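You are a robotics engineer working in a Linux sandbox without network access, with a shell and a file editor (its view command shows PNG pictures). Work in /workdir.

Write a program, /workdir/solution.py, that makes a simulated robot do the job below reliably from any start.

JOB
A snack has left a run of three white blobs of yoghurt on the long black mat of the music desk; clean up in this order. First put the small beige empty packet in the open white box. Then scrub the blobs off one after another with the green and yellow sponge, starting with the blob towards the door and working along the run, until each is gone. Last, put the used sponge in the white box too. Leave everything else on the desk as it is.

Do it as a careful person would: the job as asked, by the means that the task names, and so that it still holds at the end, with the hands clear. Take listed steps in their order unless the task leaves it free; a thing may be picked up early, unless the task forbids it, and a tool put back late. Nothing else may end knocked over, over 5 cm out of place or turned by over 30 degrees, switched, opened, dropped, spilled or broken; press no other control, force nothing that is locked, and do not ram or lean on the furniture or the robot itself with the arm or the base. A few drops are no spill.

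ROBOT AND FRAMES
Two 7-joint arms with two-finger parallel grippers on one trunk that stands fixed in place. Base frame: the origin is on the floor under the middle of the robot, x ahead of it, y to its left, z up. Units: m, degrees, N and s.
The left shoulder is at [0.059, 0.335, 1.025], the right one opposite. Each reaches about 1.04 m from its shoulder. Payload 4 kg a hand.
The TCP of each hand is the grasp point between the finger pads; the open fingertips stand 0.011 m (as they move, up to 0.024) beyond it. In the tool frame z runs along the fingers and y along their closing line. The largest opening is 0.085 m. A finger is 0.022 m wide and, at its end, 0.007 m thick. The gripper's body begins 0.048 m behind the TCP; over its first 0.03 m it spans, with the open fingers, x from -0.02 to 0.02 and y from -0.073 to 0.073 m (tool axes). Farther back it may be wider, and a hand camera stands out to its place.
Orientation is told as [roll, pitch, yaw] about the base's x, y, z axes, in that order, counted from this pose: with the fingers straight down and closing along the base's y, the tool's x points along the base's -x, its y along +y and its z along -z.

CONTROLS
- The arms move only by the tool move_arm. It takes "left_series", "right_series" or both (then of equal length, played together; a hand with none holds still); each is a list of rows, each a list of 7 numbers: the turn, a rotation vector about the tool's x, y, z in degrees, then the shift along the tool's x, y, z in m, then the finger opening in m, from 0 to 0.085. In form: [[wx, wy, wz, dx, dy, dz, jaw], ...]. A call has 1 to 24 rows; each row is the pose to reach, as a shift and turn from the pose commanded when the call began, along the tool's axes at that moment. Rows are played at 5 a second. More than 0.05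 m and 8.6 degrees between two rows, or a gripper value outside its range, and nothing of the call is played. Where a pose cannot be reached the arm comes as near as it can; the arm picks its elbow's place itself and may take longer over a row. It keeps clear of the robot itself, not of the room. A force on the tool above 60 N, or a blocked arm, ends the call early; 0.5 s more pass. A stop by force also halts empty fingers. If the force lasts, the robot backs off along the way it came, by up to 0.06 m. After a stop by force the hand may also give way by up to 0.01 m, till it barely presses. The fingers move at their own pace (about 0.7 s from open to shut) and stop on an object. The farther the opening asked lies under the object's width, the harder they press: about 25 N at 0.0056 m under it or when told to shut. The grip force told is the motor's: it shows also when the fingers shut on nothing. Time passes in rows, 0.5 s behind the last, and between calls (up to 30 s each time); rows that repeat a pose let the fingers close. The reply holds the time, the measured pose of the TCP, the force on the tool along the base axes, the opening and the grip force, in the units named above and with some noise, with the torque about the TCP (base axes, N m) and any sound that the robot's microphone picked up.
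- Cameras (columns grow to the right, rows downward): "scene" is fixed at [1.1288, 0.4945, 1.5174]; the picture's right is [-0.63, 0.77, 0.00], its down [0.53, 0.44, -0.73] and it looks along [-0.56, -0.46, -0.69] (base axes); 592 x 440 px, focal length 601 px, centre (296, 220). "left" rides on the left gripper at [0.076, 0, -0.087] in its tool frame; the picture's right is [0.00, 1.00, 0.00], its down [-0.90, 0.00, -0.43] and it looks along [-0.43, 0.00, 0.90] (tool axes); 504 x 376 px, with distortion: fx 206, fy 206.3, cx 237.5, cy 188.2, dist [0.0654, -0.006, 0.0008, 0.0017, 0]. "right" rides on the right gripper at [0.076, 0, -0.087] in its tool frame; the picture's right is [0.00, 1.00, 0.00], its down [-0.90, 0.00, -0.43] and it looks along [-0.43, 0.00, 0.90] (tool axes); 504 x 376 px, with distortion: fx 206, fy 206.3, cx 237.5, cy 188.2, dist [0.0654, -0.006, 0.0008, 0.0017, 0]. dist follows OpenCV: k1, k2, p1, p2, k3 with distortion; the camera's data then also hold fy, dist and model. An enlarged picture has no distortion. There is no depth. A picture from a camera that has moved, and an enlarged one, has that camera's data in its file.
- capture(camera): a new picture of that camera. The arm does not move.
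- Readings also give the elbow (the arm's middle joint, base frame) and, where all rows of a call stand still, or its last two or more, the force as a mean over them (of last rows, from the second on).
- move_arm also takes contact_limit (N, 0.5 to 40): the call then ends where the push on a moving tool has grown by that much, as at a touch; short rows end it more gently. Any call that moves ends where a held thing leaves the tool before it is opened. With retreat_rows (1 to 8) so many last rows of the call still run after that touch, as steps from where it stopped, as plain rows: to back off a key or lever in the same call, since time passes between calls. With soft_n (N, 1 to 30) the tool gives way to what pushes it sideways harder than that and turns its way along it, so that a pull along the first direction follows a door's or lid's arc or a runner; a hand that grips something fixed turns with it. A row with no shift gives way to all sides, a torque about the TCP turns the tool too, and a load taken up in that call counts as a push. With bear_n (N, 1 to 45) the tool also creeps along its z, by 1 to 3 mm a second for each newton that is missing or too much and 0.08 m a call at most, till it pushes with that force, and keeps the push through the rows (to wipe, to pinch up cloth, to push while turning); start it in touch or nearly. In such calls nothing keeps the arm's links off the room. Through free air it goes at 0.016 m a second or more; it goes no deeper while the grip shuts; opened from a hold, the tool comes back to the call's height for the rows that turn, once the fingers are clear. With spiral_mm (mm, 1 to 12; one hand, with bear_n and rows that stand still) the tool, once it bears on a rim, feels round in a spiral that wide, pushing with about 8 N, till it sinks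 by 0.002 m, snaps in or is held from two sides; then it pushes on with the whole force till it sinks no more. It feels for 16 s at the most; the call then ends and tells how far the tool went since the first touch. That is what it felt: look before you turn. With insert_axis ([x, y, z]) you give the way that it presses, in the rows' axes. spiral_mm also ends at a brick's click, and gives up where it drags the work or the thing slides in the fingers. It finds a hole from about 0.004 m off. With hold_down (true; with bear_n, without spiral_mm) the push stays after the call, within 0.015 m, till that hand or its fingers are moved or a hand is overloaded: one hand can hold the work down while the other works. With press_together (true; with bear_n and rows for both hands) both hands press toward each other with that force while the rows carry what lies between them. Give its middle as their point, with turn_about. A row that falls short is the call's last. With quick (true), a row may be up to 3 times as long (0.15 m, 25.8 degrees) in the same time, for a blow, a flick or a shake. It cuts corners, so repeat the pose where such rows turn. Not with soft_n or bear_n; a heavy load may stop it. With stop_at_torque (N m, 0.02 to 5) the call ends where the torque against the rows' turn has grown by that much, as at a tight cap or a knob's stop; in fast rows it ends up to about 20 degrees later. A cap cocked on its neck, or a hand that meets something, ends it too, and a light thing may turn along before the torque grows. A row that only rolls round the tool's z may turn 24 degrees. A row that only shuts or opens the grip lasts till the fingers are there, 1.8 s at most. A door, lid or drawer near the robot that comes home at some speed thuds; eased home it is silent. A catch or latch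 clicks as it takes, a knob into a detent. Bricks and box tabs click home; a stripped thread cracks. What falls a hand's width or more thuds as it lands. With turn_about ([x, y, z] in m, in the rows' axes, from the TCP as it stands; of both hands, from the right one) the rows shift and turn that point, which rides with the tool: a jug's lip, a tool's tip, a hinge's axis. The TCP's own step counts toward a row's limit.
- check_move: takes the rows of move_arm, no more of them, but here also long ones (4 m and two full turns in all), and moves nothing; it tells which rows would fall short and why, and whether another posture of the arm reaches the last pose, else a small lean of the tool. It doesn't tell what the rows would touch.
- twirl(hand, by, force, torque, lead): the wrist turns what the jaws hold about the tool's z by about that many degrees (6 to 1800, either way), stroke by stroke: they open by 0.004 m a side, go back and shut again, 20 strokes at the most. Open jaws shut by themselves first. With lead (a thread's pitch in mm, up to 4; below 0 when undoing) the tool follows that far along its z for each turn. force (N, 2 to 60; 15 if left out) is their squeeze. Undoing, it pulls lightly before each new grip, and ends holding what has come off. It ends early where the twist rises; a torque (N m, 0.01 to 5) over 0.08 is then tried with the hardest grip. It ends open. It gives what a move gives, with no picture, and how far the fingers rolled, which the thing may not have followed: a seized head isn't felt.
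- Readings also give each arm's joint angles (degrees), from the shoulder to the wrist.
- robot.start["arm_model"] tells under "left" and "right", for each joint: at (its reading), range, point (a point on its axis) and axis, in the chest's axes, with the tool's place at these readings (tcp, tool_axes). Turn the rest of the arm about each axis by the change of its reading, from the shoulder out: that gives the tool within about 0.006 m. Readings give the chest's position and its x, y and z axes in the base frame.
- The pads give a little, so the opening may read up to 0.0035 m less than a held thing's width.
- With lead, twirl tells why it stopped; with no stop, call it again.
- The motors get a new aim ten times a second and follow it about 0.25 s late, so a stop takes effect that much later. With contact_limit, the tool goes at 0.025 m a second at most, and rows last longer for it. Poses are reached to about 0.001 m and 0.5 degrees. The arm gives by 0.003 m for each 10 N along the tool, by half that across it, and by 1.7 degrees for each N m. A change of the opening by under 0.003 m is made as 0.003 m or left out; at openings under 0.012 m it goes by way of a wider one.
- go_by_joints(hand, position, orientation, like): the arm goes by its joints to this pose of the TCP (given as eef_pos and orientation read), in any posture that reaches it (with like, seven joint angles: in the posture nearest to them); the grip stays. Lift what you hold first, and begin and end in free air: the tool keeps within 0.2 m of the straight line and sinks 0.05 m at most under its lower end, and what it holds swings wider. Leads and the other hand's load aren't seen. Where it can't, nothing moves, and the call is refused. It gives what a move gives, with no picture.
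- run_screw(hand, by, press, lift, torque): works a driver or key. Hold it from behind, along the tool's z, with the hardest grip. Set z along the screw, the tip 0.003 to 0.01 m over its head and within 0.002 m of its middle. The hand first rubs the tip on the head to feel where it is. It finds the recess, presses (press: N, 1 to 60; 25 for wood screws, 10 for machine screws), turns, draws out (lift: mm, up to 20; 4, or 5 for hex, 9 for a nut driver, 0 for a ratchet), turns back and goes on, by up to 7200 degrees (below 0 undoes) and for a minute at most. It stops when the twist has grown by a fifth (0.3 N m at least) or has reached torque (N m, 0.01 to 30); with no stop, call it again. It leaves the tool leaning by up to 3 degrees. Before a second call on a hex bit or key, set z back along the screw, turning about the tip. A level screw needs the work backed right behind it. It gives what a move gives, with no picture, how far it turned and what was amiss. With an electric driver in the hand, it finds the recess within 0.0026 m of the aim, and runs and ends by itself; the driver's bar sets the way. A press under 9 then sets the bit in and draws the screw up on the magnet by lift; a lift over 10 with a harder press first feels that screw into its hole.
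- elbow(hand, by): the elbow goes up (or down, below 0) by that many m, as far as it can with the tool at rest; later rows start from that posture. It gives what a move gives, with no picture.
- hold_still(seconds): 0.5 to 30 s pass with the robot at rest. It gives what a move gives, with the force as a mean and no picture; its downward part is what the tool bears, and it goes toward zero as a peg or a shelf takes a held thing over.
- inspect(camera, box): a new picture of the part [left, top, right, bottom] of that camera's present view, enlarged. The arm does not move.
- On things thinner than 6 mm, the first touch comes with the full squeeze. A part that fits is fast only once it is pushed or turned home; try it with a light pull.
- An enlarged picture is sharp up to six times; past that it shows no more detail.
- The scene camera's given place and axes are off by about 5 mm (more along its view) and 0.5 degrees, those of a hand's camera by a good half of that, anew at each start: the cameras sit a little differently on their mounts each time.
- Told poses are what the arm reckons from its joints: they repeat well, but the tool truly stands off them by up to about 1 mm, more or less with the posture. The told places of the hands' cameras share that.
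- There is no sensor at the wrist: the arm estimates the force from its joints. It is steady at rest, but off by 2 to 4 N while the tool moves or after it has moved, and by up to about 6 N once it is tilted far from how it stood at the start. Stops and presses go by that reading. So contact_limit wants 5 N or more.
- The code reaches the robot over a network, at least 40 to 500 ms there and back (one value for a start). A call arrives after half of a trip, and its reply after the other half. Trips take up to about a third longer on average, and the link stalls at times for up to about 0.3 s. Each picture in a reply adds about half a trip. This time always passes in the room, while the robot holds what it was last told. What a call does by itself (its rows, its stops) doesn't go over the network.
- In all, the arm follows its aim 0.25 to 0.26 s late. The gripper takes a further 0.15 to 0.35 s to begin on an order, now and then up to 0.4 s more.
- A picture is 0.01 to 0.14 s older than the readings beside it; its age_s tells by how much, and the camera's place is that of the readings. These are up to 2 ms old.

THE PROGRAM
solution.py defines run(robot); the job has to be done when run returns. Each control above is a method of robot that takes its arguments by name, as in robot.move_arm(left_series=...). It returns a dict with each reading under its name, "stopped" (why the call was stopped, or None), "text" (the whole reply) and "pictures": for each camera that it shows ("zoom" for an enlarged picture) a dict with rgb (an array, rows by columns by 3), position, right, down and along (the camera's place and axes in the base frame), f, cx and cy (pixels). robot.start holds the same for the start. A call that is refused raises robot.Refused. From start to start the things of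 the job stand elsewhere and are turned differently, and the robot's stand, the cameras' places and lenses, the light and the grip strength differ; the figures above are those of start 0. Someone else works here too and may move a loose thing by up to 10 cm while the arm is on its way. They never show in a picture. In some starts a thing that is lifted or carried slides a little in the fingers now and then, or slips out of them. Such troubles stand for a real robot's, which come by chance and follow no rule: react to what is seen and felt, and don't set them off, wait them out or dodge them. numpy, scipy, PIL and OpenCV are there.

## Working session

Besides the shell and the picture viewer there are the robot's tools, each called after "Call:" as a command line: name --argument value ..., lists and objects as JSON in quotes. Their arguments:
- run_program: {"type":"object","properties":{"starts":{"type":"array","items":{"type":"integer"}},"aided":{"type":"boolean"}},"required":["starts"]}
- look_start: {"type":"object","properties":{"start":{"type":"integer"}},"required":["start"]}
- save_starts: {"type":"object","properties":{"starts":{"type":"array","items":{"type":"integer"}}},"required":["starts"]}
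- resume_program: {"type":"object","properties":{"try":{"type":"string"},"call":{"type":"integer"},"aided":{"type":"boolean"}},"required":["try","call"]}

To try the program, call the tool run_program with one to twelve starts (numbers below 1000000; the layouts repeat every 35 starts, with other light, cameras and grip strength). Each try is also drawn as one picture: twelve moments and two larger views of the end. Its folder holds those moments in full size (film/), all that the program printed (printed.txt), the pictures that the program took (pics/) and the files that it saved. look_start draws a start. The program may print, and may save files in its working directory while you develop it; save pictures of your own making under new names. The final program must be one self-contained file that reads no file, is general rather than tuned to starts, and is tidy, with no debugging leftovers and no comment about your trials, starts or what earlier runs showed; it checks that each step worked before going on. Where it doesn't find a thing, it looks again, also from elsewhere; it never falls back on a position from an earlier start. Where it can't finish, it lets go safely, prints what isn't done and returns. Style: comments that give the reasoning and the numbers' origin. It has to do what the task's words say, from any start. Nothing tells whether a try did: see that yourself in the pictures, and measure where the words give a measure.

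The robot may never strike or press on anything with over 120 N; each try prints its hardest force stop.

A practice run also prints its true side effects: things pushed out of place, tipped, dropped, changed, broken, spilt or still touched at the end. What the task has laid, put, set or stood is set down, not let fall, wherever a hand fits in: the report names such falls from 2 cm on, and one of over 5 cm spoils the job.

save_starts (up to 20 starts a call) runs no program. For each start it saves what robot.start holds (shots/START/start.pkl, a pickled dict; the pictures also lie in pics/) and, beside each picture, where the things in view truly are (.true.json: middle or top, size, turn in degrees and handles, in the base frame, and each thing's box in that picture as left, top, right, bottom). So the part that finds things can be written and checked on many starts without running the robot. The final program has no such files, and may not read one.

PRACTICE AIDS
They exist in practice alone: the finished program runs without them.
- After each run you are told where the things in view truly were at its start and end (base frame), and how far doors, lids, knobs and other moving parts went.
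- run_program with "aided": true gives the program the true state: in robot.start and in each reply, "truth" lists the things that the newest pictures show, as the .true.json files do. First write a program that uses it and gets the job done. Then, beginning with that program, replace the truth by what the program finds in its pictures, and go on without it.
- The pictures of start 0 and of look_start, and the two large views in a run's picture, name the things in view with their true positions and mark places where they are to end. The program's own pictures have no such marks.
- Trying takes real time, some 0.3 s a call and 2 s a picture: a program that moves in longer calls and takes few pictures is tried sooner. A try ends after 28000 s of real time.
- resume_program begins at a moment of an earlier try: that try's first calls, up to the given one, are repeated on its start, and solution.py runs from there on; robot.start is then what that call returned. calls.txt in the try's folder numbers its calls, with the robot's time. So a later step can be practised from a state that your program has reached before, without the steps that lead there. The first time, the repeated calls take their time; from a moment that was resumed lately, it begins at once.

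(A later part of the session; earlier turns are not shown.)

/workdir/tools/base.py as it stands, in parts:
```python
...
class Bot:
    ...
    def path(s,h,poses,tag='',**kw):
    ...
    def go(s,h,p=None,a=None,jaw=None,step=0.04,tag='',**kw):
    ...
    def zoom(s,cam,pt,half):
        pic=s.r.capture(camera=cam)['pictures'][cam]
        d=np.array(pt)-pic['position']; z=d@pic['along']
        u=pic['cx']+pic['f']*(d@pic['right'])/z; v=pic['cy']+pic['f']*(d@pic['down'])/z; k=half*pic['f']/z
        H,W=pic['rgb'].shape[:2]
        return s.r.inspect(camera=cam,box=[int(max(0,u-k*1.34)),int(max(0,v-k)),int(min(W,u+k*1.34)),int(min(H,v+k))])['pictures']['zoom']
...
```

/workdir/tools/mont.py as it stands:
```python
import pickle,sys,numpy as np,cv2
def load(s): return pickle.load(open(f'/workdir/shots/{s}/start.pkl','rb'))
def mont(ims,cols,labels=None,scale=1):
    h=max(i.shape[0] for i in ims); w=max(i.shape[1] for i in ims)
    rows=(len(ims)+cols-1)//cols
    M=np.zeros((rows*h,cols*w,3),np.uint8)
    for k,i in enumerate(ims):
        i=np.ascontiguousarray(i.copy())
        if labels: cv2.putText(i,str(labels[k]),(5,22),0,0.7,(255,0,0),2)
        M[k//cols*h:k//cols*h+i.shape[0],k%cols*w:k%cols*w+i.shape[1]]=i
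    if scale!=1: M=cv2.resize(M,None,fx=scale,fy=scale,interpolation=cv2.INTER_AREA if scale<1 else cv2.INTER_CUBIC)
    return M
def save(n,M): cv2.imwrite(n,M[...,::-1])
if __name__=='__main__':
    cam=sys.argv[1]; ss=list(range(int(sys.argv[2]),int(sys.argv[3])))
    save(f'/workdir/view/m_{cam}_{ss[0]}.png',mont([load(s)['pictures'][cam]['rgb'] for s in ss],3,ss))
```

Call:
run_program --starts '[1,4,2]' --aided true

```text
start 1: the program ran to its end; ended at 67 s after 45 calls; force stops 0; side effects: none; picture: runs/008_start1/film.png
truly, at the start (base frame, m): empty packet middle [0.764, -0.145, 0.761], turned -75.0 degrees; storage box middle [0.729, 0.315, 0.778], turned 98.0 degrees; sponge middle [0.765, 0.01, 0.769]; cooler power button middle [0.363, 0.439, 0.76], slid to -0.0 (shut 0.0, open 0.001); desk mat middle [0.744, -0.006, 0.751], turned -90.0 degrees; cooler speed button middle [0.331, 0.468, 0.76], slid to -0.0 (shut 0.0, open 0.001); phone middle [0.741, -0.494, 0.755], turned -92.0 degrees; microphone middle [0.944, 0.216, 0.945], turned to 0.0 degrees (shut 0.0, open 60.0)
truly, at the end (base frame, m): empty packet middle [0.769, -0.143, 0.761], turned -75.0 degrees; storage box middle [0.728, 0.321, 0.778], turned 98.0 degrees; sponge middle [0.765, 0.01, 0.769]; short adapter cable middle [0.826, -0.052, 0.757], turned -90.0 degrees; medium b piano key middle [0.917, -0.131, 0.793], turned to -0.0 degrees (shut 0.0, open 3.0); high c piano key middle [0.917, -0.15, 0.794], turned to -0.0 degrees (shut 0.0, open 3.0); high d piano key middle [0.917, -0.176, 0.794], turned to -0.0 degrees (shut 0.0, open 3.0); medium a piano key middle [0.917, -0.106, 0.793], turned to -0.0 degrees (shut 0.0, open 3.0); desk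 mat middle [0.744, -0.006, 0.751], turned -90.0 degrees; high e piano key middle [0.917, -0.201, 0.794], turned to -0.0 degrees (shut 0.0, open 3.0); medium g piano key middle [0.917, -0.082, 0.793], turned to -0.0 degrees (shut 0.0, open 3.0); high f piano key middle [0.915, -0.22, 0.794], turned to -0.0 degrees (shut 0.0, open 3.0); medium f piano key middle [0.918, -0.057, 0.793], turned to -0.0 degrees (shut 0.0, open 3.0); high g piano key middle [0.915, -0.245, 0.794], turned to -0.0 degrees (shut 0.0, open 3.0); high c sharp piano key middle [0.951, -0.162, 0.8], turned to -0.0 degrees (shut 0.0, open 3.0); medium a sharp piano key middle [0.951, -0.121, 0.8], turned to -0.0 degrees (shut 0.0, open 3.0)
truly, parts that move: cooler power button slides from 0 (shut) to 1 (open) mm: -0 at the start, -0 to -0 on the way, -0 at the end; cooler speed button slides from 0 (shut) to 1 (open) mm: -0 at the start, -0 to -0 on the way, -0 at the end; microphone turns from 0 (shut) to 60 (open) degrees: 0 at the start, 0 to 0 on the way, 0 at the end; lowest g piano key turns from 0 (shut) to 3 (open) degrees: -0 at the start, -0 to -0 on the way, -0 at the end; lowest f piano key turns from 0 (shut) to 3 (open) degrees: -0 at the start, -0 to -0 on the way, -0 at the end; lowest a piano key turns from 0 (shut) to 3 (open) degrees: -0 at the start, -0 to -0 on the way, -0 at the end; lowest e piano key turns from 0 (shut) to 3 (open) degrees: -0 at the start, -0 to -0 on the way, -0 at the end; lowest b piano key turns from 0 (shut) to 3 (open) degrees: -0 at the start, -0 to -0 on the way, -0 at the end
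43 g 0.1 q [10.1, 56.9, -8.8, 73.3, 15.6, 25.6, -10.9] None {}
jaw 0.074 51.1 right [0.7591, -0.1454, 0.776] [0.0, 25.1, -165.0] F [-0.3, -0.6, -3.0] T [0.03, -0.11, -0.09] w 0.0743 g 0.1 q [10.1, 56.9, -8.8, 73.3, 15.6, 25.6, -10.9] None {}
 52.7 right [0.7591, -0.1455, 0.776] [0.0, 25.1, -165.0] F [-0.5, -0.6, -3.0] T [0.05, -0.11, -0.14] w 0.0704 g 0.1 q [10.1, 56.9, -8.8, 73.3, 15.6, 25.6, -10.9] None {}
jaw 0.07 53.7 right [0.7591, -0.1455, 0.776] [0.0, 25.1, -165.0] F [-0.6, -0.6, -3.0] T [0.04, -0.11, -0.14] w 0.0704 g 0.1 q [10.1, 56.9, -8.8, 73.3, 15.6, 25.6, -10.9] None {}
 55.2 right [0.7591, -0.1455, 0.7763] [0.0, 25.1, -165.0] F [-0.8, -0.8, -2.6] T [0.04, -0.11, -0.15] w 0.0691 g 5.4 q [10.2, 56.9, -8.8, 73.3, 15.6, 25.7, -11.0] None {}
jaw 0.067 56.2 right [0.7591, -0.1455, 0.7763] [0.0, 25.1, -165.0] F [-0.6, -0.7, -2.4] T [0.04, -0.11, -0.14] w 0.0691 g 6.1 q [10.2, 56.9, -8.8, 73.3, 15.6, 25.7, -11.0] None {}
 57.6 right [0.759, -0.1455, 0.7766] [0.0, 25.1, -165.0] F [-1.0, -0.7, -2.3] T [0.05, -0.11, -0.14] w 0.0684 g 16.9 q [10.2, 56.8, -8.8, 73.3, 15.6, 25.7, -11.0] None {}
jaw 0.064 58.6 right [0.759, -0.1455, 0.7766] [0.0, 25.1, -165.0] F [-0.9, -0.6, -2.2] T [0.04, -0.12, -0.15] w 0.0684 g 17.0 q [10.2, 56.9, -8.8, 73.3, 15.6, 25.7, -11.0] None {}
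 60.3 right [0.7641, -0.1458, 0.8102] [0.0, 25.2, -165.0] F [0.2, -0.2, -3.0] T [0.04, -0.07, -0.3] w 0.0684 g 16.4 q [9.6, 54.6, -9.9, 71.2, 14.9, 30.1, -9.9] None {}
empty packet {'centre': [0.769, -0.144, 0.794], 'yaw': -75.0, 'tilt': 0, 'foot_top_z': [0.786, 0.802]}
 63.5 right [0.7643, -0.1446, 0.7766] [0.0, 25.2, -165.0] F [1.1, -1.2, -4.3] T [-0.09, -0.05, -0.11] w 0.0684 g 17.4 q [10.2, 57.4, -8.8, 71.9, 15.2, 26.5, -10.4] stopped in row 5 (right hand): the force on the tool changed by as much as was asked; the commanded pose now lies on the row's line, as far along as the tool got {'stopped in row 5 (right hand)': "the force on the tool changed by as much as was asked; the commanded pose now lies on the row's line, as far along as the tool got"}
 64.9 right [0.7642, -0.1446, 0.7765] [0.0, 25.1, -165.0] F [1.4, -1.0, -5.1] T [-0.08, -0.05, -0.11] w 0.0851 g 0.0 q [10.2, 57.4, -8.8, 71.9, 15.2, 26.5, -10.4] None {}
 66.2 right [0.7638, -0.1455, 0.8495] [0.0, 25.1, -165.0] F [0.5, -0.6, -4.3] T [0.07, -0.18, -0.15] w 0.0851 g 0.1 q [9.3, 51.5, -10.6, 69.7, 14.0, 34.7, -8.8] None {}
empty packet {'centre': [0.769, -0.143, 0.761], 'yaw': -75.0, 'tilt': 0, 'foot_top_z': [0.753, 0.769]}

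start 4: the program ran to its end; ended at 53 s after 28 calls; force stops 0; side effects: sponge is still touched; picture: runs/008_start4/film.png
truly, at the start (base frame, m): empty packet middle [0.825, -0.15, 0.761], turned -90.0 degrees; storage box middle [0.726, 0.313, 0.778], turned 78.0 degrees; sponge middle [0.815, 0.01, 0.769]; cooler power button middle [0.413, 0.439, 0.76], slid to -0.0 (shut 0.0, open 0.001); cooler speed button middle [0.381, 0.468, 0.76], slid to -0.0 (shut 0.0, open 0.001)
truly, at the end (base frame, m): empty packet middle [0.825, -0.15, 0.761], turned -90.0 degrees; storage box middle [0.726, 0.313, 0.778], turned 78.0 degrees; sponge middle [0.721, 0.063, 0.816]; desk mat middle [0.794, -0.006, 0.751], turned -90.0 degrees; phone middle [0.791, -0.494, 0.755], turned -92.0 degrees; guitar pick middle [0.888, -0.435, 0.753], turned -60.0 degrees; short adapter cable middle [0.876, -0.052, 0.757], turned -90.0 degrees; highest f piano key middle [0.962, -0.383, 0.794], turned to -0.0 degrees (shut 0.0, open 3.0); highest e piano key middle [0.964, -0.365, 0.794], turned to -0.0 degrees (shut 0.0, open 3.0); highest d piano key middle [0.965, -0.339, 0.794], turned to -0.0 degrees (shut 0.0, open 3.0); highest g piano key middle [0.962, -0.408, 0.794], turned to -0.0 degrees (shut 0.0, open 3.0); highest c piano key middle [0.965, -0.314, 0.794], turned to -0.0 degrees (shut 0.0, open 3.0); highest a piano key middle [0.961, -0.433, 0.794], turned to -0.0 degrees (shut 0.0, open 3.0); high b piano key middle [0.964, -0.295, 0.794], turned to -0.0 degrees (shut 0.0, open 3.0); low a piano key middle [0.97, 0.057, 0.793], turned to -0.0 degrees (shut 0.0, open 3.0); low g piano key middle [0.97, 0.082, 0.793], turned to -0.0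 degrees (shut 0.0, open 3.0)
truly, parts that move: cooler power button slides from 0 (shut) to 1 (open) mm: -0 at the start, -0 to -0 on the way, -0 at the end; cooler speed button slides from 0 (shut) to 1 (open) mm: -0 at the start, -0 to -0 on the way, -0 at the end; highest f piano key turns from 0 (shut) to 3 (open) degrees: -0 at the start, -0 to -0 on the way, -0 at the end; highest e piano key turns from 0 (shut) to 3 (open) degrees: -0 at the start, -0 to -0 on the way, -0 at the end; highest d piano key turns from 0 (shut) to 3 (open) degrees: -0 at the start, -0 to -0 on the way, -0 at the end; highest g piano key turns from 0 (shut) to 3 (open) degrees: -0 at the start, -0 to -0 on the way, -0 at the end; highest c piano key turns from 0 (shut) to 3 (open) degrees: -0 at the start, -0 to -0 on the way, -0 at the end; highest a piano key turns from 0 (shut) to 3 (open) degrees: -0 at the start, -0 to -0 on the way, -0 at the end
 [9.9, 73.0, -13.1, 28.3, -15.7, 61.8, 80.4] None {}
 15.7 left [0.8115, 0.0213, 0.7852] [-11.1, 30.3, 90.2] F [0.5, 0.6, 1.6] T [0.07, -0.01, 0.06] w 0.0803 g 0.1 q [9.6, 75.8, -13.8, 30.4, -15.9, 57.3, 82.5] None {}
 18.0 left [0.8116, 0.0218, 0.7882] [-11.1, 30.1, 90.2] F [-0.1, 1.0, 4.0] T [0.17, -0.19, -0.02] w 0.0418 g 6.7 q [9.6, 75.5, -13.6, 30.5, -15.8, 57.4, 82.3] None {}
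 19.4 left [0.811, 0.0218, 0.8244] [-10.8, 29.9, 90.4] F [0.4, -0.6, -0.5] T [0.26, -0.13, 0.02] w 0.0412 g 5.3 q [9.9, 73.3, -13.3, 28.6, -15.3, 61.3, 80.3] None {}
 23.7 left [0.7115, -0.1533, 0.8224] [0.0, 30.1, 140.0] F [1.2, -0.1, 0.8] T [0.11, 0.01, 0.07] w 0.0412 g 5.4 q [40.3, 62.0, 12.2, 53.4, -20.7, 36.3, 16.2] None {}
sponge {'centre': [0.723, -0.162, 0.798], 'corners': [[0.777, -0.171, 0.804], [0.713, -0.112, 0.781], [0.668, -0.156, 0.793], [0.73, -0.216, 0.794]]}
scrub 29.8 left [0.7034, -0.1539, 0.7869] [-0.7, 30.5, 140.0] F [3.0, 3.8, 5.8] T [0.22, -0.08, 0.07] w 0.0418 g 7.4 q [41.4, 63.7, 12.3, 57.1, -22.0, 30.5, 17.0] None {}
 32.4 left [0.7073, -0.1161, 0.8373] [0.5, 29.6, 140.0] F [0.8, 0.9, -0.8] T [-0.07, -0.01, 0.03] w 0.0412 g 5.5 q [37.3, 57.6, 10.1, 60.1, -21.3, 34.7, 20.6] None {}
 34.7 left [0.7117, -0.0628, 0.822] [0.3, 30.0, 139.9] F [0.5, -1.3, 1.2] T [0.36, 0.04, 0.2] w 0.0412 g 6.0 q [31.2, 55.4, 5.6, 68.2, -21.9, 28.5, 27.6] None {}
sponge {'centre': [0.723, -0.072, 0.799], 'corners': [[0.777, -0.08, 0.806], [0.714, -0.022, 0.783], [0.669, -0.066, 0.792], [0.73, -0.125, 0.793]]}
scrub 40.4 left [0.6989, -0.0636, 0.7858] [-0.5, 30.4, 140.0] F [2.4, 2.8, 5.6] T [0.56, -0.28, 0.29] w 0.0418 g 7.7 q [32.2, 57.1, 5.2, 72.6, -23.9, 21.8, 29.3] None {}
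 42.5 left [0.7059, -0.0295, 0.8368] [0.7, 29.4, 140.0] F [-0.3, 0.8, 0.9] T [-0.01, -0.09, 0.02] w 0.0415 g 5.2 q [28.0, 52.0, 4.3, 72.3, -22.7, 28.9, 31.2] None {}
 44.9 left [0.7111, 0.0263, 0.8223] [0.1, 30.0, 140.1] F [-0.3, -0.8, -1.1] T [0.11, -0.16, 0.15] w 0.0415 g 5.6 q [20.6, 51.1, -0.5, 78.2, -23.0, 23.9, 38.1] None {}
sponge {'centre': [0.722, 0.017, 0.8], 'corners': [[0.776, 0.01, 0.807], [0.714, 0.067, 0.799], [0.668, 0.023, 0.793], [0.731, -0.036, 0.793]]}
scrub 50.5 left [0.7177, 0.0279, 0.7862] [0.0, 30.6, 139.8] F [1.9, -2.2, 3.5] T [-0.05, 0.0, -0.06] w 0.0415 g 6.9 q [18.8, 54.9, -2.9, 78.2, -23.8, 19.6, 40.9] None {}
 52.1 left [0.7105, 0.0718, 0.8384] [0.1, 29.5, 140.5] F [-0.2, 1.5, -1.1] T [-0.22, -0.22, -0.02] w 0.0415 g 5.6 q [16.0, 48.1, -1.1, 81.1, -24.8, 25.5, 43.0] None {}

start 2: the program ran to its end; ended at 48 s after 28 calls; force stops 0; side effects: sponge is still touched; picture: runs/008_start2/film.png
truly, at the start (base frame, m): empty packet middle [0.708, -0.316, 0.761], turned 71.0 degrees; storage box middle [0.746, 0.135, 0.778], turned -141.0 degrees; sponge middle [0.815, -0.04, 0.769]
truly, at the end (base frame, m): empty packet middle [0.708, -0.316, 0.761], turned 71.0 degrees; storage box middle [0.742, 0.151, 0.778], turned -148.0 degrees; sponge middle [0.716, 0.004, 0.806]; desk mat middle [0.794, -0.056, 0.751], turned -90.0 degrees; phone middle [0.791, -0.544, 0.755], turned -92.0 degrees; guitar pick middle [0.888, -0.485, 0.753], turned -60.0 degrees; short adapter cable middle [0.876, -0.102, 0.757], turned -90.0 degrees; highest e piano key middle [0.964, -0.415, 0.794], turned to -0.0 degrees (shut 0.0, open 3.0); highest d piano key middle [0.965, -0.389, 0.794], turned to -0.0 degrees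 (shut 0.0, open 3.0); highest c piano key middle [0.965, -0.364, 0.794], turned to -0.0 degrees (shut 0.0, open 3.0); high b piano key middle [0.964, -0.345, 0.794], turned to -0.0 degrees (shut 0.0, open 3.0); low a piano key middle [0.97, 0.007, 0.793], turned to -0.0 degrees (shut 0.0, open 3.0); high a piano key middle [0.964, -0.32, 0.794], turned to -0.0 degrees (shut 0.0, open 3.0); low g piano key middle [0.97, 0.032, 0.793], turned to -0.0 degrees (shut 0.0, open 3.0); low b piano key middle [0.97, -0.018, 0.793], turned to -0.0 degrees (shut 0.0, open 3.0); low f piano key middle [0.971, 0.057, 0.793], turned to -0.0 degrees (shut 0.0, open 3.0)
truly, parts that move: highest f piano key turns from 0 (shut) to 3 (open) degrees: -0 at the start, -0 to -0 on the way, -0 at the end; highest e piano key turns from 0 (shut) to 3 (open) degrees: -0 at the start, -0 to -0 on the way, -0 at the end; highest d piano key turns from 0 (shut) to 3 (open) degrees: -0 at the start, -0 to -0 on the way, -0 at the end; highest g piano key turns from 0 (shut) to 3 (open) degrees: -0 at the start, -0 to -0 on the way, -0 at the end; highest c piano key turns from 0 (shut) to 3 (open) degrees: -0 at the start, -0 to -0 on the way, -0 at the end; high b piano key turns from 0 (shut) to 3 (open) degrees: -0 at the start, -0 to -0 on the way, -0 at the end; highest a piano key turns from 0 (shut) to 3 (open) degrees: -0 at the start, -0 to -0 on the way, -0 at the end; high a piano key turns from 0 (shut) to 3 (open) degrees: -0 at the start, -0 to -0 on the way, -0 at the end
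4.7, 75.2, -3.8, 23.9, -27.8, 62.6, 64.1] None {}
 18.0 left [0.811, -0.0279, 0.7847] [0.1, 35.0, 109.9] F [1.1, 0.7, 0.4] T [-0.13, 0.0, -0.08] w 0.0804 g 0.2 q [14.5, 78.1, -4.7, 25.6, -28.1, 58.5, 66.6] None {}
 20.6 left [0.812, -0.027, 0.7894] [-0.7, 35.2, 109.6] F [0.2, 3.0, 3.2] T [-0.24, -0.02, -0.16] w 0.0416 g 7.2 q [14.4, 77.1, -4.8, 27.2, -28.1, 57.2, 67.2] None {}
 21.8 left [0.8089, -0.0291, 0.8185] [-0.3, 34.9, 109.8] F [0.8, 2.8, -0.6] T [-0.32, 0.08, -0.08] w 0.0412 g 4.9 q [14.7, 74.9, -4.5, 26.7, -27.5, 59.9, 65.2] None {}
 23.9 left [0.7114, -0.2004, 0.8233] [0.2, 34.8, 140.4] F [-1.0, -0.7, 1.1] T [0.23, 0.0, 0.13] w 0.0412 g 4.5 q [48.9, 65.4, 27.6, 51.7, -41.2, 34.9, 23.0] None {}
sponge {'centre': [0.722, -0.213, 0.796], 'corners': [[0.774, -0.232, 0.799], [0.726, -0.166, 0.791], [0.67, -0.194, 0.785], [0.717, -0.265, 0.793]]}
scrub 29.4 left [0.716, -0.2036, 0.7879] [0.1, 35.2, 140.2] F [-3.1, 1.9, 5.3] T [0.24, -0.22, 0.19] w 0.0416 g 6.7 q [48.1, 68.7, 26.0, 50.7, -41.9, 31.8, 24.3] None {}
 31.0 left [0.7087, -0.1622, 0.8358] [0.1, 34.8, 140.1] F [1.4, 0.4, -1.5] T [-0.12, -0.04, -0.01] w 0.0407 g 4.1 q [46.2, 60.3, 23.5, 60.0, -40.9, 31.3, 29.2] None {}
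 32.4 left [0.7101, -0.1115, 0.8208] [0.2, 34.9, 140.2] F [0.6, -0.2, 1.7] T [0.21, 0.21, -0.1] w 0.0407 g 4.2 q [41.0, 57.5, 18.2, 68.6, -44.6, 25.7, 39.9] None {}
sponge {'centre': [0.721, -0.122, 0.793], 'corners': [[0.774, -0.139, 0.797], [0.721, -0.072, 0.786], [0.668, -0.107, 0.782], [0.719, -0.175, 0.789]]}
scrub 37.8 left [0.7015, -0.1129, 0.7923] [-0.4, 35.4, 140.0] F [4.6, 3.9, 5.0] T [0.11, 0.06, -0.15] w 0.0412 g 5.4 q [40.3, 58.8, 14.5, 71.6, -45.4, 19.6, 42.3] None {}
 39.0 left [0.7059, -0.0773, 0.8369] [0.5, 34.7, 139.9] F [0.6, -0.5, -0.4] T [0.06, 0.05, -0.13] w 0.0407 g 3.6 q [37.7, 53.6, 16.0, 73.7, -46.0, 25.3, 45.6] None {}
 40.5 left [0.7106, -0.0205, 0.8205] [0.1, 35.0, 139.9] F [-1.1, 0.2, 0.3] T [0.02, -0.1, 0.03] w 0.0407 g 4.1 q [28.7, 52.1, 7.8, 79.9, -47.7, 19.7, 55.9] None {}
sponge {'centre': [0.721, -0.031, 0.792], 'corners': [[0.775, -0.048, 0.796], [0.721, 0.02, 0.786], [0.669, -0.016, 0.782], [0.72, -0.084, 0.789]]}
scrub 45.9 left [0.7014, -0.0182, 0.7875] [-0.5, 35.7, 140.0] F [5.1, 3.3, 9.0] T [0.1, 0.05, -0.17] w 0.0416 g 6.8 q [25.8, 54.2, 1.6, 83.5, -51.8, 11.9, 62.8] None {}
 47.2 left [0.7057, 0.0158, 0.8343] [0.5, 34.3, 140.0] F [1.6, 1.1, 0.0] T [-0.12, 0.17, -0.17] w 0.0407 g 4.4 q [26.2, 49.1, 9.0, 83.3, -51.1, 22.2, 61.5] None {}
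```

```bash
cd /workdir; ls -la --time-style=full-iso runs; for d in runs/*_start1 runs/*_start4 runs/*_start2; do [ -f $d/printed.txt ] && echo $d && sed -e 's/ T \[[^]]*\]//; s/ q \[[^]]*\]//; s/None {}//' $d/printed.txt | cut -c1-200; done
```

```text
total 40
drwxr-xr-x 10 agent agent 4096 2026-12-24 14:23:20.960870687 +0000 .
drwxr-xr-x  8 agent agent 4096 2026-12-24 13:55:21.408799846 +0000 ..
drwxr-xr-x  3 agent agent 4096 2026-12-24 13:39:09.124758837 +0000 002_start1
drwxr-xr-x  4 agent agent 4096 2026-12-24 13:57:23.708805005 +0000 004_start0
drwxr-xr-x  4 agent agent 4096 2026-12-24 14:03:48.912821252 +0000 005_start0
drwxr-xr-x  4 agent agent 4096 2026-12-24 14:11:31.576840766 +0000 006_start0
drwxr-xr-x  4 agent agent 4096 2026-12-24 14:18:25.284858216 +0000 007_start0
drwxr-xr-x  4 agent agent 4096 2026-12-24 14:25:46.376876820 +0000 008_start1
drwxr-xr-x  4 agent agent 4096 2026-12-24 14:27:47.040881910 +0000 008_start2
drwxr-xr-x  4 agent agent 4096 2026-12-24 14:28:05.592882692 +0000 008_start4
runs/008_start1
storage box {'centre': [0.729, 0.315, 0.778], 'yaw': 98.0, 'tilt': 0, 'foot_top_z': [0.753, 0.803]}
 4.7 left [0.5726, 0.2635, 1.0135] [-0.1, 17.4, 129.7] F [-0.4, -0.8, -0.3] w 0.0851 g 0.2 
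 7.3 left [0.6001, 0.3002, 0.9996] [0.2, 25.0, -171.9] F [-0.4, 0.9, -1.2] w 0.0851 g 0.0 
 9.0 left [0.709, 0.3148, 0.9002] [0.1, 24.9, -172.1] F [-0.5, -0.4, 0.3] w 0.0851 g 0.1 
 12.1 left [0.7295, 0.315, 0.8503] [0.1, -0.2, -172.1] F [0.5, -0.8, 1.0] w 0.0504 g 0.1 
 13.3 left [0.7287, 0.3148, 0.7895] [0.1, -0.3, -172.1] F [0.6, 0.0, -0.2] w 0.0504 g 0.1 
floor 15.2 left [0.7288, 0.3148, 0.7774] [0.0, -0.2, -172.1] F [0.0, 0.2, 1.2] w 0.0504 g 0.0 stopped in row 1 (left hand): the force on the tool changed by as much as was asked; the commanded pose no
 16.2 left [0.7296, 0.3153, 0.7813] [0.1, -0.1, -172.1] F [0.9, -0.5, -0.1] w 0.0504 g 0.0 
push 0.004 18.9 left [0.7235, 0.3546, 0.7825] [-0.1, -0.1, -172.1] F [0.8, -2.1, 1.7] w 0.05 g 0.1 
storage box {'centre': [0.728, 0.328, 0.778], 'yaw': 99.0, 'tilt': 0, 'foot_top_z': [0.753, 0.803]}
dz 0.004 gap 0.02696740958284607
 20.5 left [0.7277, 0.3283, 0.7845] [0.1, -0.2, -172.1] F [0.4, 0.5, 1.2] w 0.0504 g 0.1 
push 0.008 23.2 left [0.7342, 0.2884, 0.785] [0.1, -0.2, -172.1] F [-0.2, 0.9, 0.6] w 0.0504 g 0.1 
storage box {'centre': [0.729, 0.32, 0.778], 'yaw': 99.0, 'tilt': 0, 'foot_top_z': [0.753, 0.803]}
dz 0.008 gap -0.03201617109722598
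 24.6 left [0.729, 0.32, 0.7923] [0.2, -0.2, -172.2] F [-0.2, 0.0, -0.4] w 0.0504 g 0.0 
push 0.015 27.2 left [0.7244, 0.3593, 0.7925] [0.1, -0.1, -172.1] F [1.0, -1.1, 0.1] w 0.0504 g 0.0 
storage box {'centre': [0.728, 0.327, 0.778], 'yaw': 98.0, 'tilt': 0, 'foot_top_z': [0.753, 0.803]}
dz 0.015 gap 0.032486681783808945
 28.9 left [0.7281, 0.3269, 0.8022] [0.1, -0.2, -172.1] F [1.6, 0.8, -0.4] w 0.0504 g 0.0 
push 0.025 31.5 left [0.7337, 0.2884, 0.8022] [0.1, -0.2, -172.1] F [1.0, 1.7, 1.5] w 0.0504 g 0.1 
storage box {'centre': [0.728, 0.321, 0.778], 'yaw': 98.0, 'tilt': 0, 'foot_top_z': [0.753, 0.803]}
dz 0.025 gap -0.03307602571644759
 33.4 left [0.7276, 0.3213, 0.8994] [0.2, -0.2, -172.1] F [0.8, 0.5, -1.3] w 0.0504 g 0.0 
 35.8 left [0.4988, 0.3002, 0.999] [0.1, -0.1, -172.1] F [1.1, 0.2, 0.1] w 0.0504 g 0.0 
empty packet {'centre': [0.764, -0.145, 0.761], 'yaw': -75.0, 'tilt': 0, 'foot_top_z': [0.753, 0.769]}
 40.5 right [0.5732, -0.2495, 0.9892] [0.1, 19.3, -127.1] F [1.2, -1.1, -1.7] w 0.0851 g 0.1 
 42.6 right [0.6, -0.2506, 0.9803] [-0.3, 25.2, -165.3] F [0.8, -1.6, -2.6] w 0.0851 g 0.1 
 44.6 right [0.7443, -0.1451, 0.8699] [0.1, 25.0, -165.0] F [1.1, 0.4, -1.8] w 0.0851 g 0.2 
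 47.3 right [0.7585, -0.1456, 0.7998] [0.0, 25.2, -165.0] F [-0.2, 0.5, -3.2] w 0.0851 g 0.0 
 48.7 right [0.7592, -0.1455, 0.7761] [0.0, 25.1, -165.0] F [-0.2, -0.6, -2.8] w 0.0851 g 0.1 
 50.1 right [0.7591, -0.1455, 0.776] [0.0, 25.1, -165.0] F [-0.3, -0.6, -2.9] w 0.0743 g 0.1 
jaw 0.074 51.1 right [0.7591, -0.1454, 0.776] [0.0, 25.1, -165.0] F [-0.3, -0.6, -3.0] w 0.0743 g 0.1 
 52.7 right [0.7591, -0.1455, 0.776] [0.0, 25.1, -165.0] F [-0.5, -0.6, -3.0] w 0.0704 g 0.1 
jaw 0.07 53.7 right [0.7591, -0.1455, 0.776] [0.0, 25.1, -165.0] F [-0.6, -0.6, -3.0] w 0.0704 g 0.1 
 55.2 right [0.7591, -0.1455, 0.7763] [0.0, 25.1, -165.0] F [-0.8, -0.8, -2.6] w 0.0691 g 5.4 
jaw 0.067 56.2 right [0.7591, -0.1455, 0.7763] [0.0, 25.1, -165.0] F [-0.6, -0.7, -2.4] w 0.0691 g 6.1 
 57.6 right [0.759, -0.1455, 0.7766] [0.0, 25.1, -165.0] F [-1.0, -0.7, -2.3] w 0.0684 g 16.9 
jaw 0.064 58.6 right [0.759, -0.1455, 0.7766] [0.0, 25.1, -165.0] F [-0.9, -0.6, -2.2] w 0.0684 g 17.0 
 60.3 right [0.7641, -0.1458, 0.8102] [0.0, 25.2, -165.0] F [0.2, -0.2, -3.0] w 0.0684 g 16.4 
empty packet {'centre': [0.769, -0.144, 0.794], 'yaw': -75.0, 'tilt': 0, 'foot_top_z': [0.786, 0.802]}
 63.5 right [0.7643, -0.1446, 0.7766] [0.0, 25.2, -165.0] F [1.1, -1.2, -4.3] w 0.0684 g 17.4 stopped in row 5 (right hand): the force on the tool changed by as much as was asked; the commanded pose n
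 64.9 right [0.7642, -0.1446, 0.7765] [0.0, 25.1, -165.0] F [1.4, -1.0, -5.1] w 0.0851 g 0.0 
 66.2 right [0.7638, -0.1455, 0.8495] [0.0, 25.1, -165.0] F [0.5, -0.6, -4.3] w 0.0851 g 0.1 
empty packet {'centre': [0.769, -0.143, 0.761], 'yaw': -75.0, 'tilt': 0, 'foot_top_z': [0.753, 0.769]}
runs/008_start4
 4.7 right [0.4999, -0.3504, 0.9997] [-0.4, 54.8, -90.3] F [-0.4, 1.4, 0.0] w 0.0853 g 0.0 
 7.0 right [0.7196, -0.3592, 0.8497] [0.1, 55.2, -89.7] F [-1.0, -1.3, -0.1] w 0.0853 g 0.1 
 11.6 left [0.6197, 0.1004, 0.98] [-10.9, 30.2, 90.3] F [-0.9, -0.2, 0.3] w 0.0853 g 0.1 
 13.8 left [0.8113, 0.0212, 0.8298] [-10.9, 30.2, 90.2] F [-0.8, -0.7, -0.7] w 0.0803 g 0.1 
 15.7 left [0.8115, 0.0213, 0.7852] [-11.1, 30.3, 90.2] F [0.5, 0.6, 1.6] w 0.0803 g 0.1 
 18.0 left [0.8116, 0.0218, 0.7882] [-11.1, 30.1, 90.2] F [-0.1, 1.0, 4.0] w 0.0418 g 6.7 
 19.4 left [0.811, 0.0218, 0.8244] [-10.8, 29.9, 90.4] F [0.4, -0.6, -0.5] w 0.0412 g 5.3 
 23.7 left [0.7115, -0.1533, 0.8224] [0.0, 30.1, 140.0] F [1.2, -0.1, 0.8] w 0.0412 g 5.4 
sponge {'centre': [0.723, -0.162, 0.798], 'corners': [[0.777, -0.171, 0.804], [0.713, -0.112, 0.781], [0.668, -0.156, 0.793], [0.73, -0.216, 0.794]]}
scrub 29.8 left [0.7034, -0.1539, 0.7869] [-0.7, 30.5, 140.0] F [3.0, 3.8, 5.8] w 0.0418 g 7.4 
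 32.4 left [0.7073, -0.1161, 0.8373] [0.5, 29.6, 140.0] F [0.8, 0.9, -0.8] w 0.0412 g 5.5 
 34.7 left [0.7117, -0.0628, 0.822] [0.3, 30.0, 139.9] F [0.5, -1.3, 1.2] w 0.0412 g 6.0 
sponge {'centre': [0.723, -0.072, 0.799], 'corners': [[0.777, -0.08, 0.806], [0.714, -0.022, 0.783], [0.669, -0.066, 0.792], [0.73, -0.125, 0.793]]}
scrub 40.4 left [0.6989, -0.0636, 0.7858] [-0.5, 30.4, 140.0] F [2.4, 2.8, 5.6] w 0.0418 g 7.7 
 42.5 left [0.7059, -0.0295, 0.8368] [0.7, 29.4, 140.0] F [-0.3, 0.8, 0.9] w 0.0415 g 5.2 
 44.9 left [0.7111, 0.0263, 0.8223] [0.1, 30.0, 140.1] F [-0.3, -0.8, -1.1] w 0.0415 g 5.6 
sponge {'centre': [0.722, 0.017, 0.8], 'corners': [[0.776, 0.01, 0.807], [0.714, 0.067, 0.799], [0.668, 0.023, 0.793], [0.731, -0.036, 0.793]]}
scrub 50.5 left [0.7177, 0.0279, 0.7862] [0.0, 30.6, 139.8] F [1.9, -2.2, 3.5] w 0.0415 g 6.9 
 52.1 left [0.7105, 0.0718, 0.8384] [0.1, 29.5, 140.5] F [-0.2, 1.5, -1.1] w 0.0415 g 5.6 
runs/008_start2
 4.6 right [0.5003, -0.35, 0.9997] [-0.1, 55.0, -90.0] F [3.0, -0.3, -1.8] w 0.0853 g 0.1 
 9.5 right [0.718, -0.4088, 0.85] [0.7, 55.1, -89.7] F [0.8, 0.7, -3.0] w 0.0853 g 0.0 
 14.3 left [0.62, 0.1006, 0.9801] [0.2, 34.9, 110.0] F [-1.2, -0.6, 0.1] w 0.0853 g 0.1 
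 16.4 left [0.8104, -0.0281, 0.8294] [0.2, 34.8, 109.9] F [0.0, 1.4, 0.1] w 0.0804 g 0.1 
 18.0 left [0.811, -0.0279, 0.7847] [0.1, 35.0, 109.9] F [1.1, 0.7, 0.4] w 0.0804 g 0.2 
 20.6 left [0.812, -0.027, 0.7894] [-0.7, 35.2, 109.6] F [0.2, 3.0, 3.2] w 0.0416 g 7.2 
 21.8 left [0.8089, -0.0291, 0.8185] [-0.3, 34.9, 109.8] F [0.8, 2.8, -0.6] w 0.0412 g 4.9 
 23.9 left [0.7114, -0.2004, 0.8233] [0.2, 34.8, 140.4] F [-1.0, -0.7, 1.1] w 0.0412 g 4.5 
sponge {'centre': [0.722, -0.213, 0.796], 'corners': [[0.774, -0.232, 0.799], [0.726, -0.166, 0.791], [0.67, -0.194, 0.785], [0.717, -0.265, 0.793]]}
scrub 29.4 left [0.716, -0.2036, 0.7879] [0.1, 35.2, 140.2] F [-3.1, 1.9, 5.3] w 0.0416 g 6.7 
 31.0 left [0.7087, -0.1622, 0.8358] [0.1, 34.8, 140.1] F [1.4, 0.4, -1.5] w 0.0407 g 4.1 
 32.4 left [0.7101, -0.1115, 0.8208] [0.2, 34.9, 140.2] F [0.6, -0.2, 1.7] w 0.0407 g 4.2 
sponge {'centre': [0.721, -0.122, 0.793], 'corners': [[0.774, -0.139, 0.797], [0.721, -0.072, 0.786], [0.668, -0.107, 0.782], [0.719, -0.175, 0.789]]}
scrub 37.8 left [0.7015, -0.1129, 0.7923] [-0.4, 35.4, 140.0] F [4.6, 3.9, 5.0] w 0.0412 g 5.4 
 39.0 left [0.7059, -0.0773, 0.8369] [0.5, 34.7, 139.9] F [0.6, -0.5, -0.4] w 0.0407 g 3.6 
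 40.5 left [0.7106, -0.0205, 0.8205] [0.1, 35.0, 139.9] F [-1.1, 0.2, 0.3] w 0.0407 g 4.1 
sponge {'centre': [0.721, -0.031, 0.792], 'corners': [[0.775, -0.048, 0.796], [0.721, 0.02, 0.786], [0.669, -0.016, 0.782], [0.72, -0.084, 0.789]]}
scrub 45.9 left [0.7014, -0.0182, 0.7875] [-0.5, 35.7, 140.0] F [5.1, 3.3, 9.0] w 0.0416 g 6.8 
 47.2 left [0.7057, 0.0158, 0.8343] [0.5, 34.3, 140.0] F [1.6, 1.1, 0.0] w 0.0407 g 4.4 
```

```bash
cd /workdir; python3 - <<'E'
import sys,glob,cv2
sys.path.insert(0,'tools')
from mont import *
fs=[]
for d in ('008_start4','008_start2'):
    fs+=sorted(glob.glob(f'runs/{d}/pics/*zoom.png'))+sorted(glob.glob(f'runs/{d}/pics/*left.png'))[-1:]
fs+=sorted(glob.glob(f'runs/008_start1/pics/*zoom.png'))+sorted(glob.glob(f'runs/008_start1/pics/*left.png'))[1:2]+sorted(glob.glob(f'runs/008_start1/pics/*right.png'))[-2:-1]
save('view/a.png',mont([cv2.imread(f)[...,::-1] for f in fs],4,[f.split('/')[1][4:]+' '+f.split('/')[-1] for f in fs],0.8))
E
```

```text
(no output)
```

View /workdir/view/a.png

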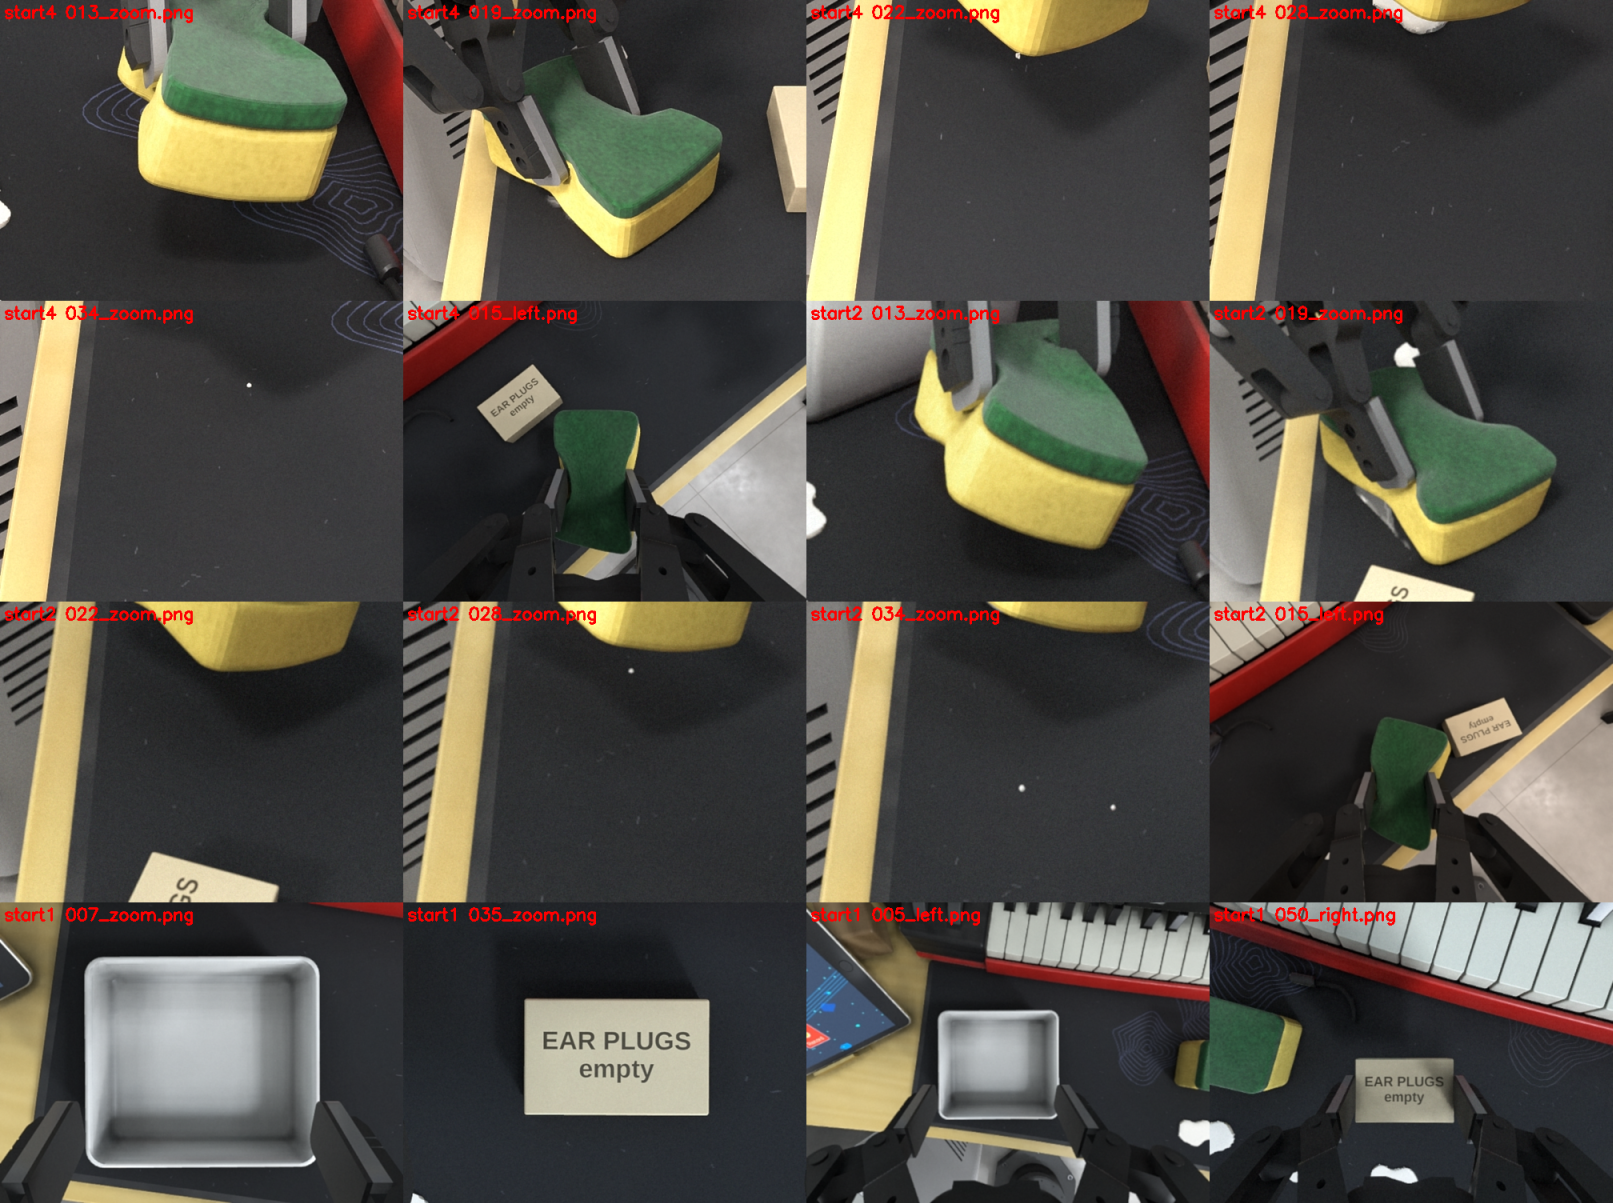

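```bash
cd /workdir; cat > /tmp/exp.py <<'E'
def run(robot):
    b=Bot(robot); b.show=lambda *a:None
    out={}
    def cap(h,k):
        r=robot.capture(camera=h); out[k]=r['pictures'][h]; out.setdefault('truth',{}).update({t['name']:t for t in (r['truth']['things'] if isinstance(r['truth'],dict) else r['truth'])})
    b.go('right',[0.5,-0.3,1.15],[0,-45,0]); cap('right','door'); print(b.st['right_joint angles'],b.st['right_eef_pos'],b.st['right_orientation'])
    b.go('right',[0.5,-0.3,1.05],[0,0,0])
    st=robot.go_by_joints(hand='right',position=[0.58,-0.3,0.98],orientation=[0,35,-160],like=[-10,35,0,85,0,25,0]); b.st=st; print(st['text'][:900])
    b.p['right']=np.array(st['right_eef_pos']); b.a['right']=np.array([-160.,35,0])
    cap('right','rsurvey')
    b.go('right',[0.64,-0.15,0.87],[-140,30,0]); cap('right','rnear')
    b.go('right',[0.55,-0.45,0.95],[-160,30,0])
    st=robot.go_by_joints(hand='left',position=[0.58,0.1,1.0],orientation=[0,35,180],like=[20,35,0,85,0,25,0]); b.st=st; print(st['text'][:900])
    b.p['left']=np.array(st['left_eef_pos']); b.a['left']=np.array([180.,35,0])
    cap('left','lsurvey')
    b.go('left',[0.62,-0.05,0.87],[180,30,0]); cap('left','lnear')
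    b.go('left',[0.66,0.05,0.87],[90,30,0]); cap('left','lside')
    B=out['truth']['storage box']['centre']
    b.go('left',[B[0]-0.04,B[1],0.9],[180,30,0]); cap('left','lbox')
    b.go('left',[0.6,0.2,0.93],[180,75,0]); cap('left','lmic')
    pickle.dump(out,open('out.pkl','wb'))
E
cat tools/base.py /tmp/exp.py > solution.py
```

```text
(no output)
```

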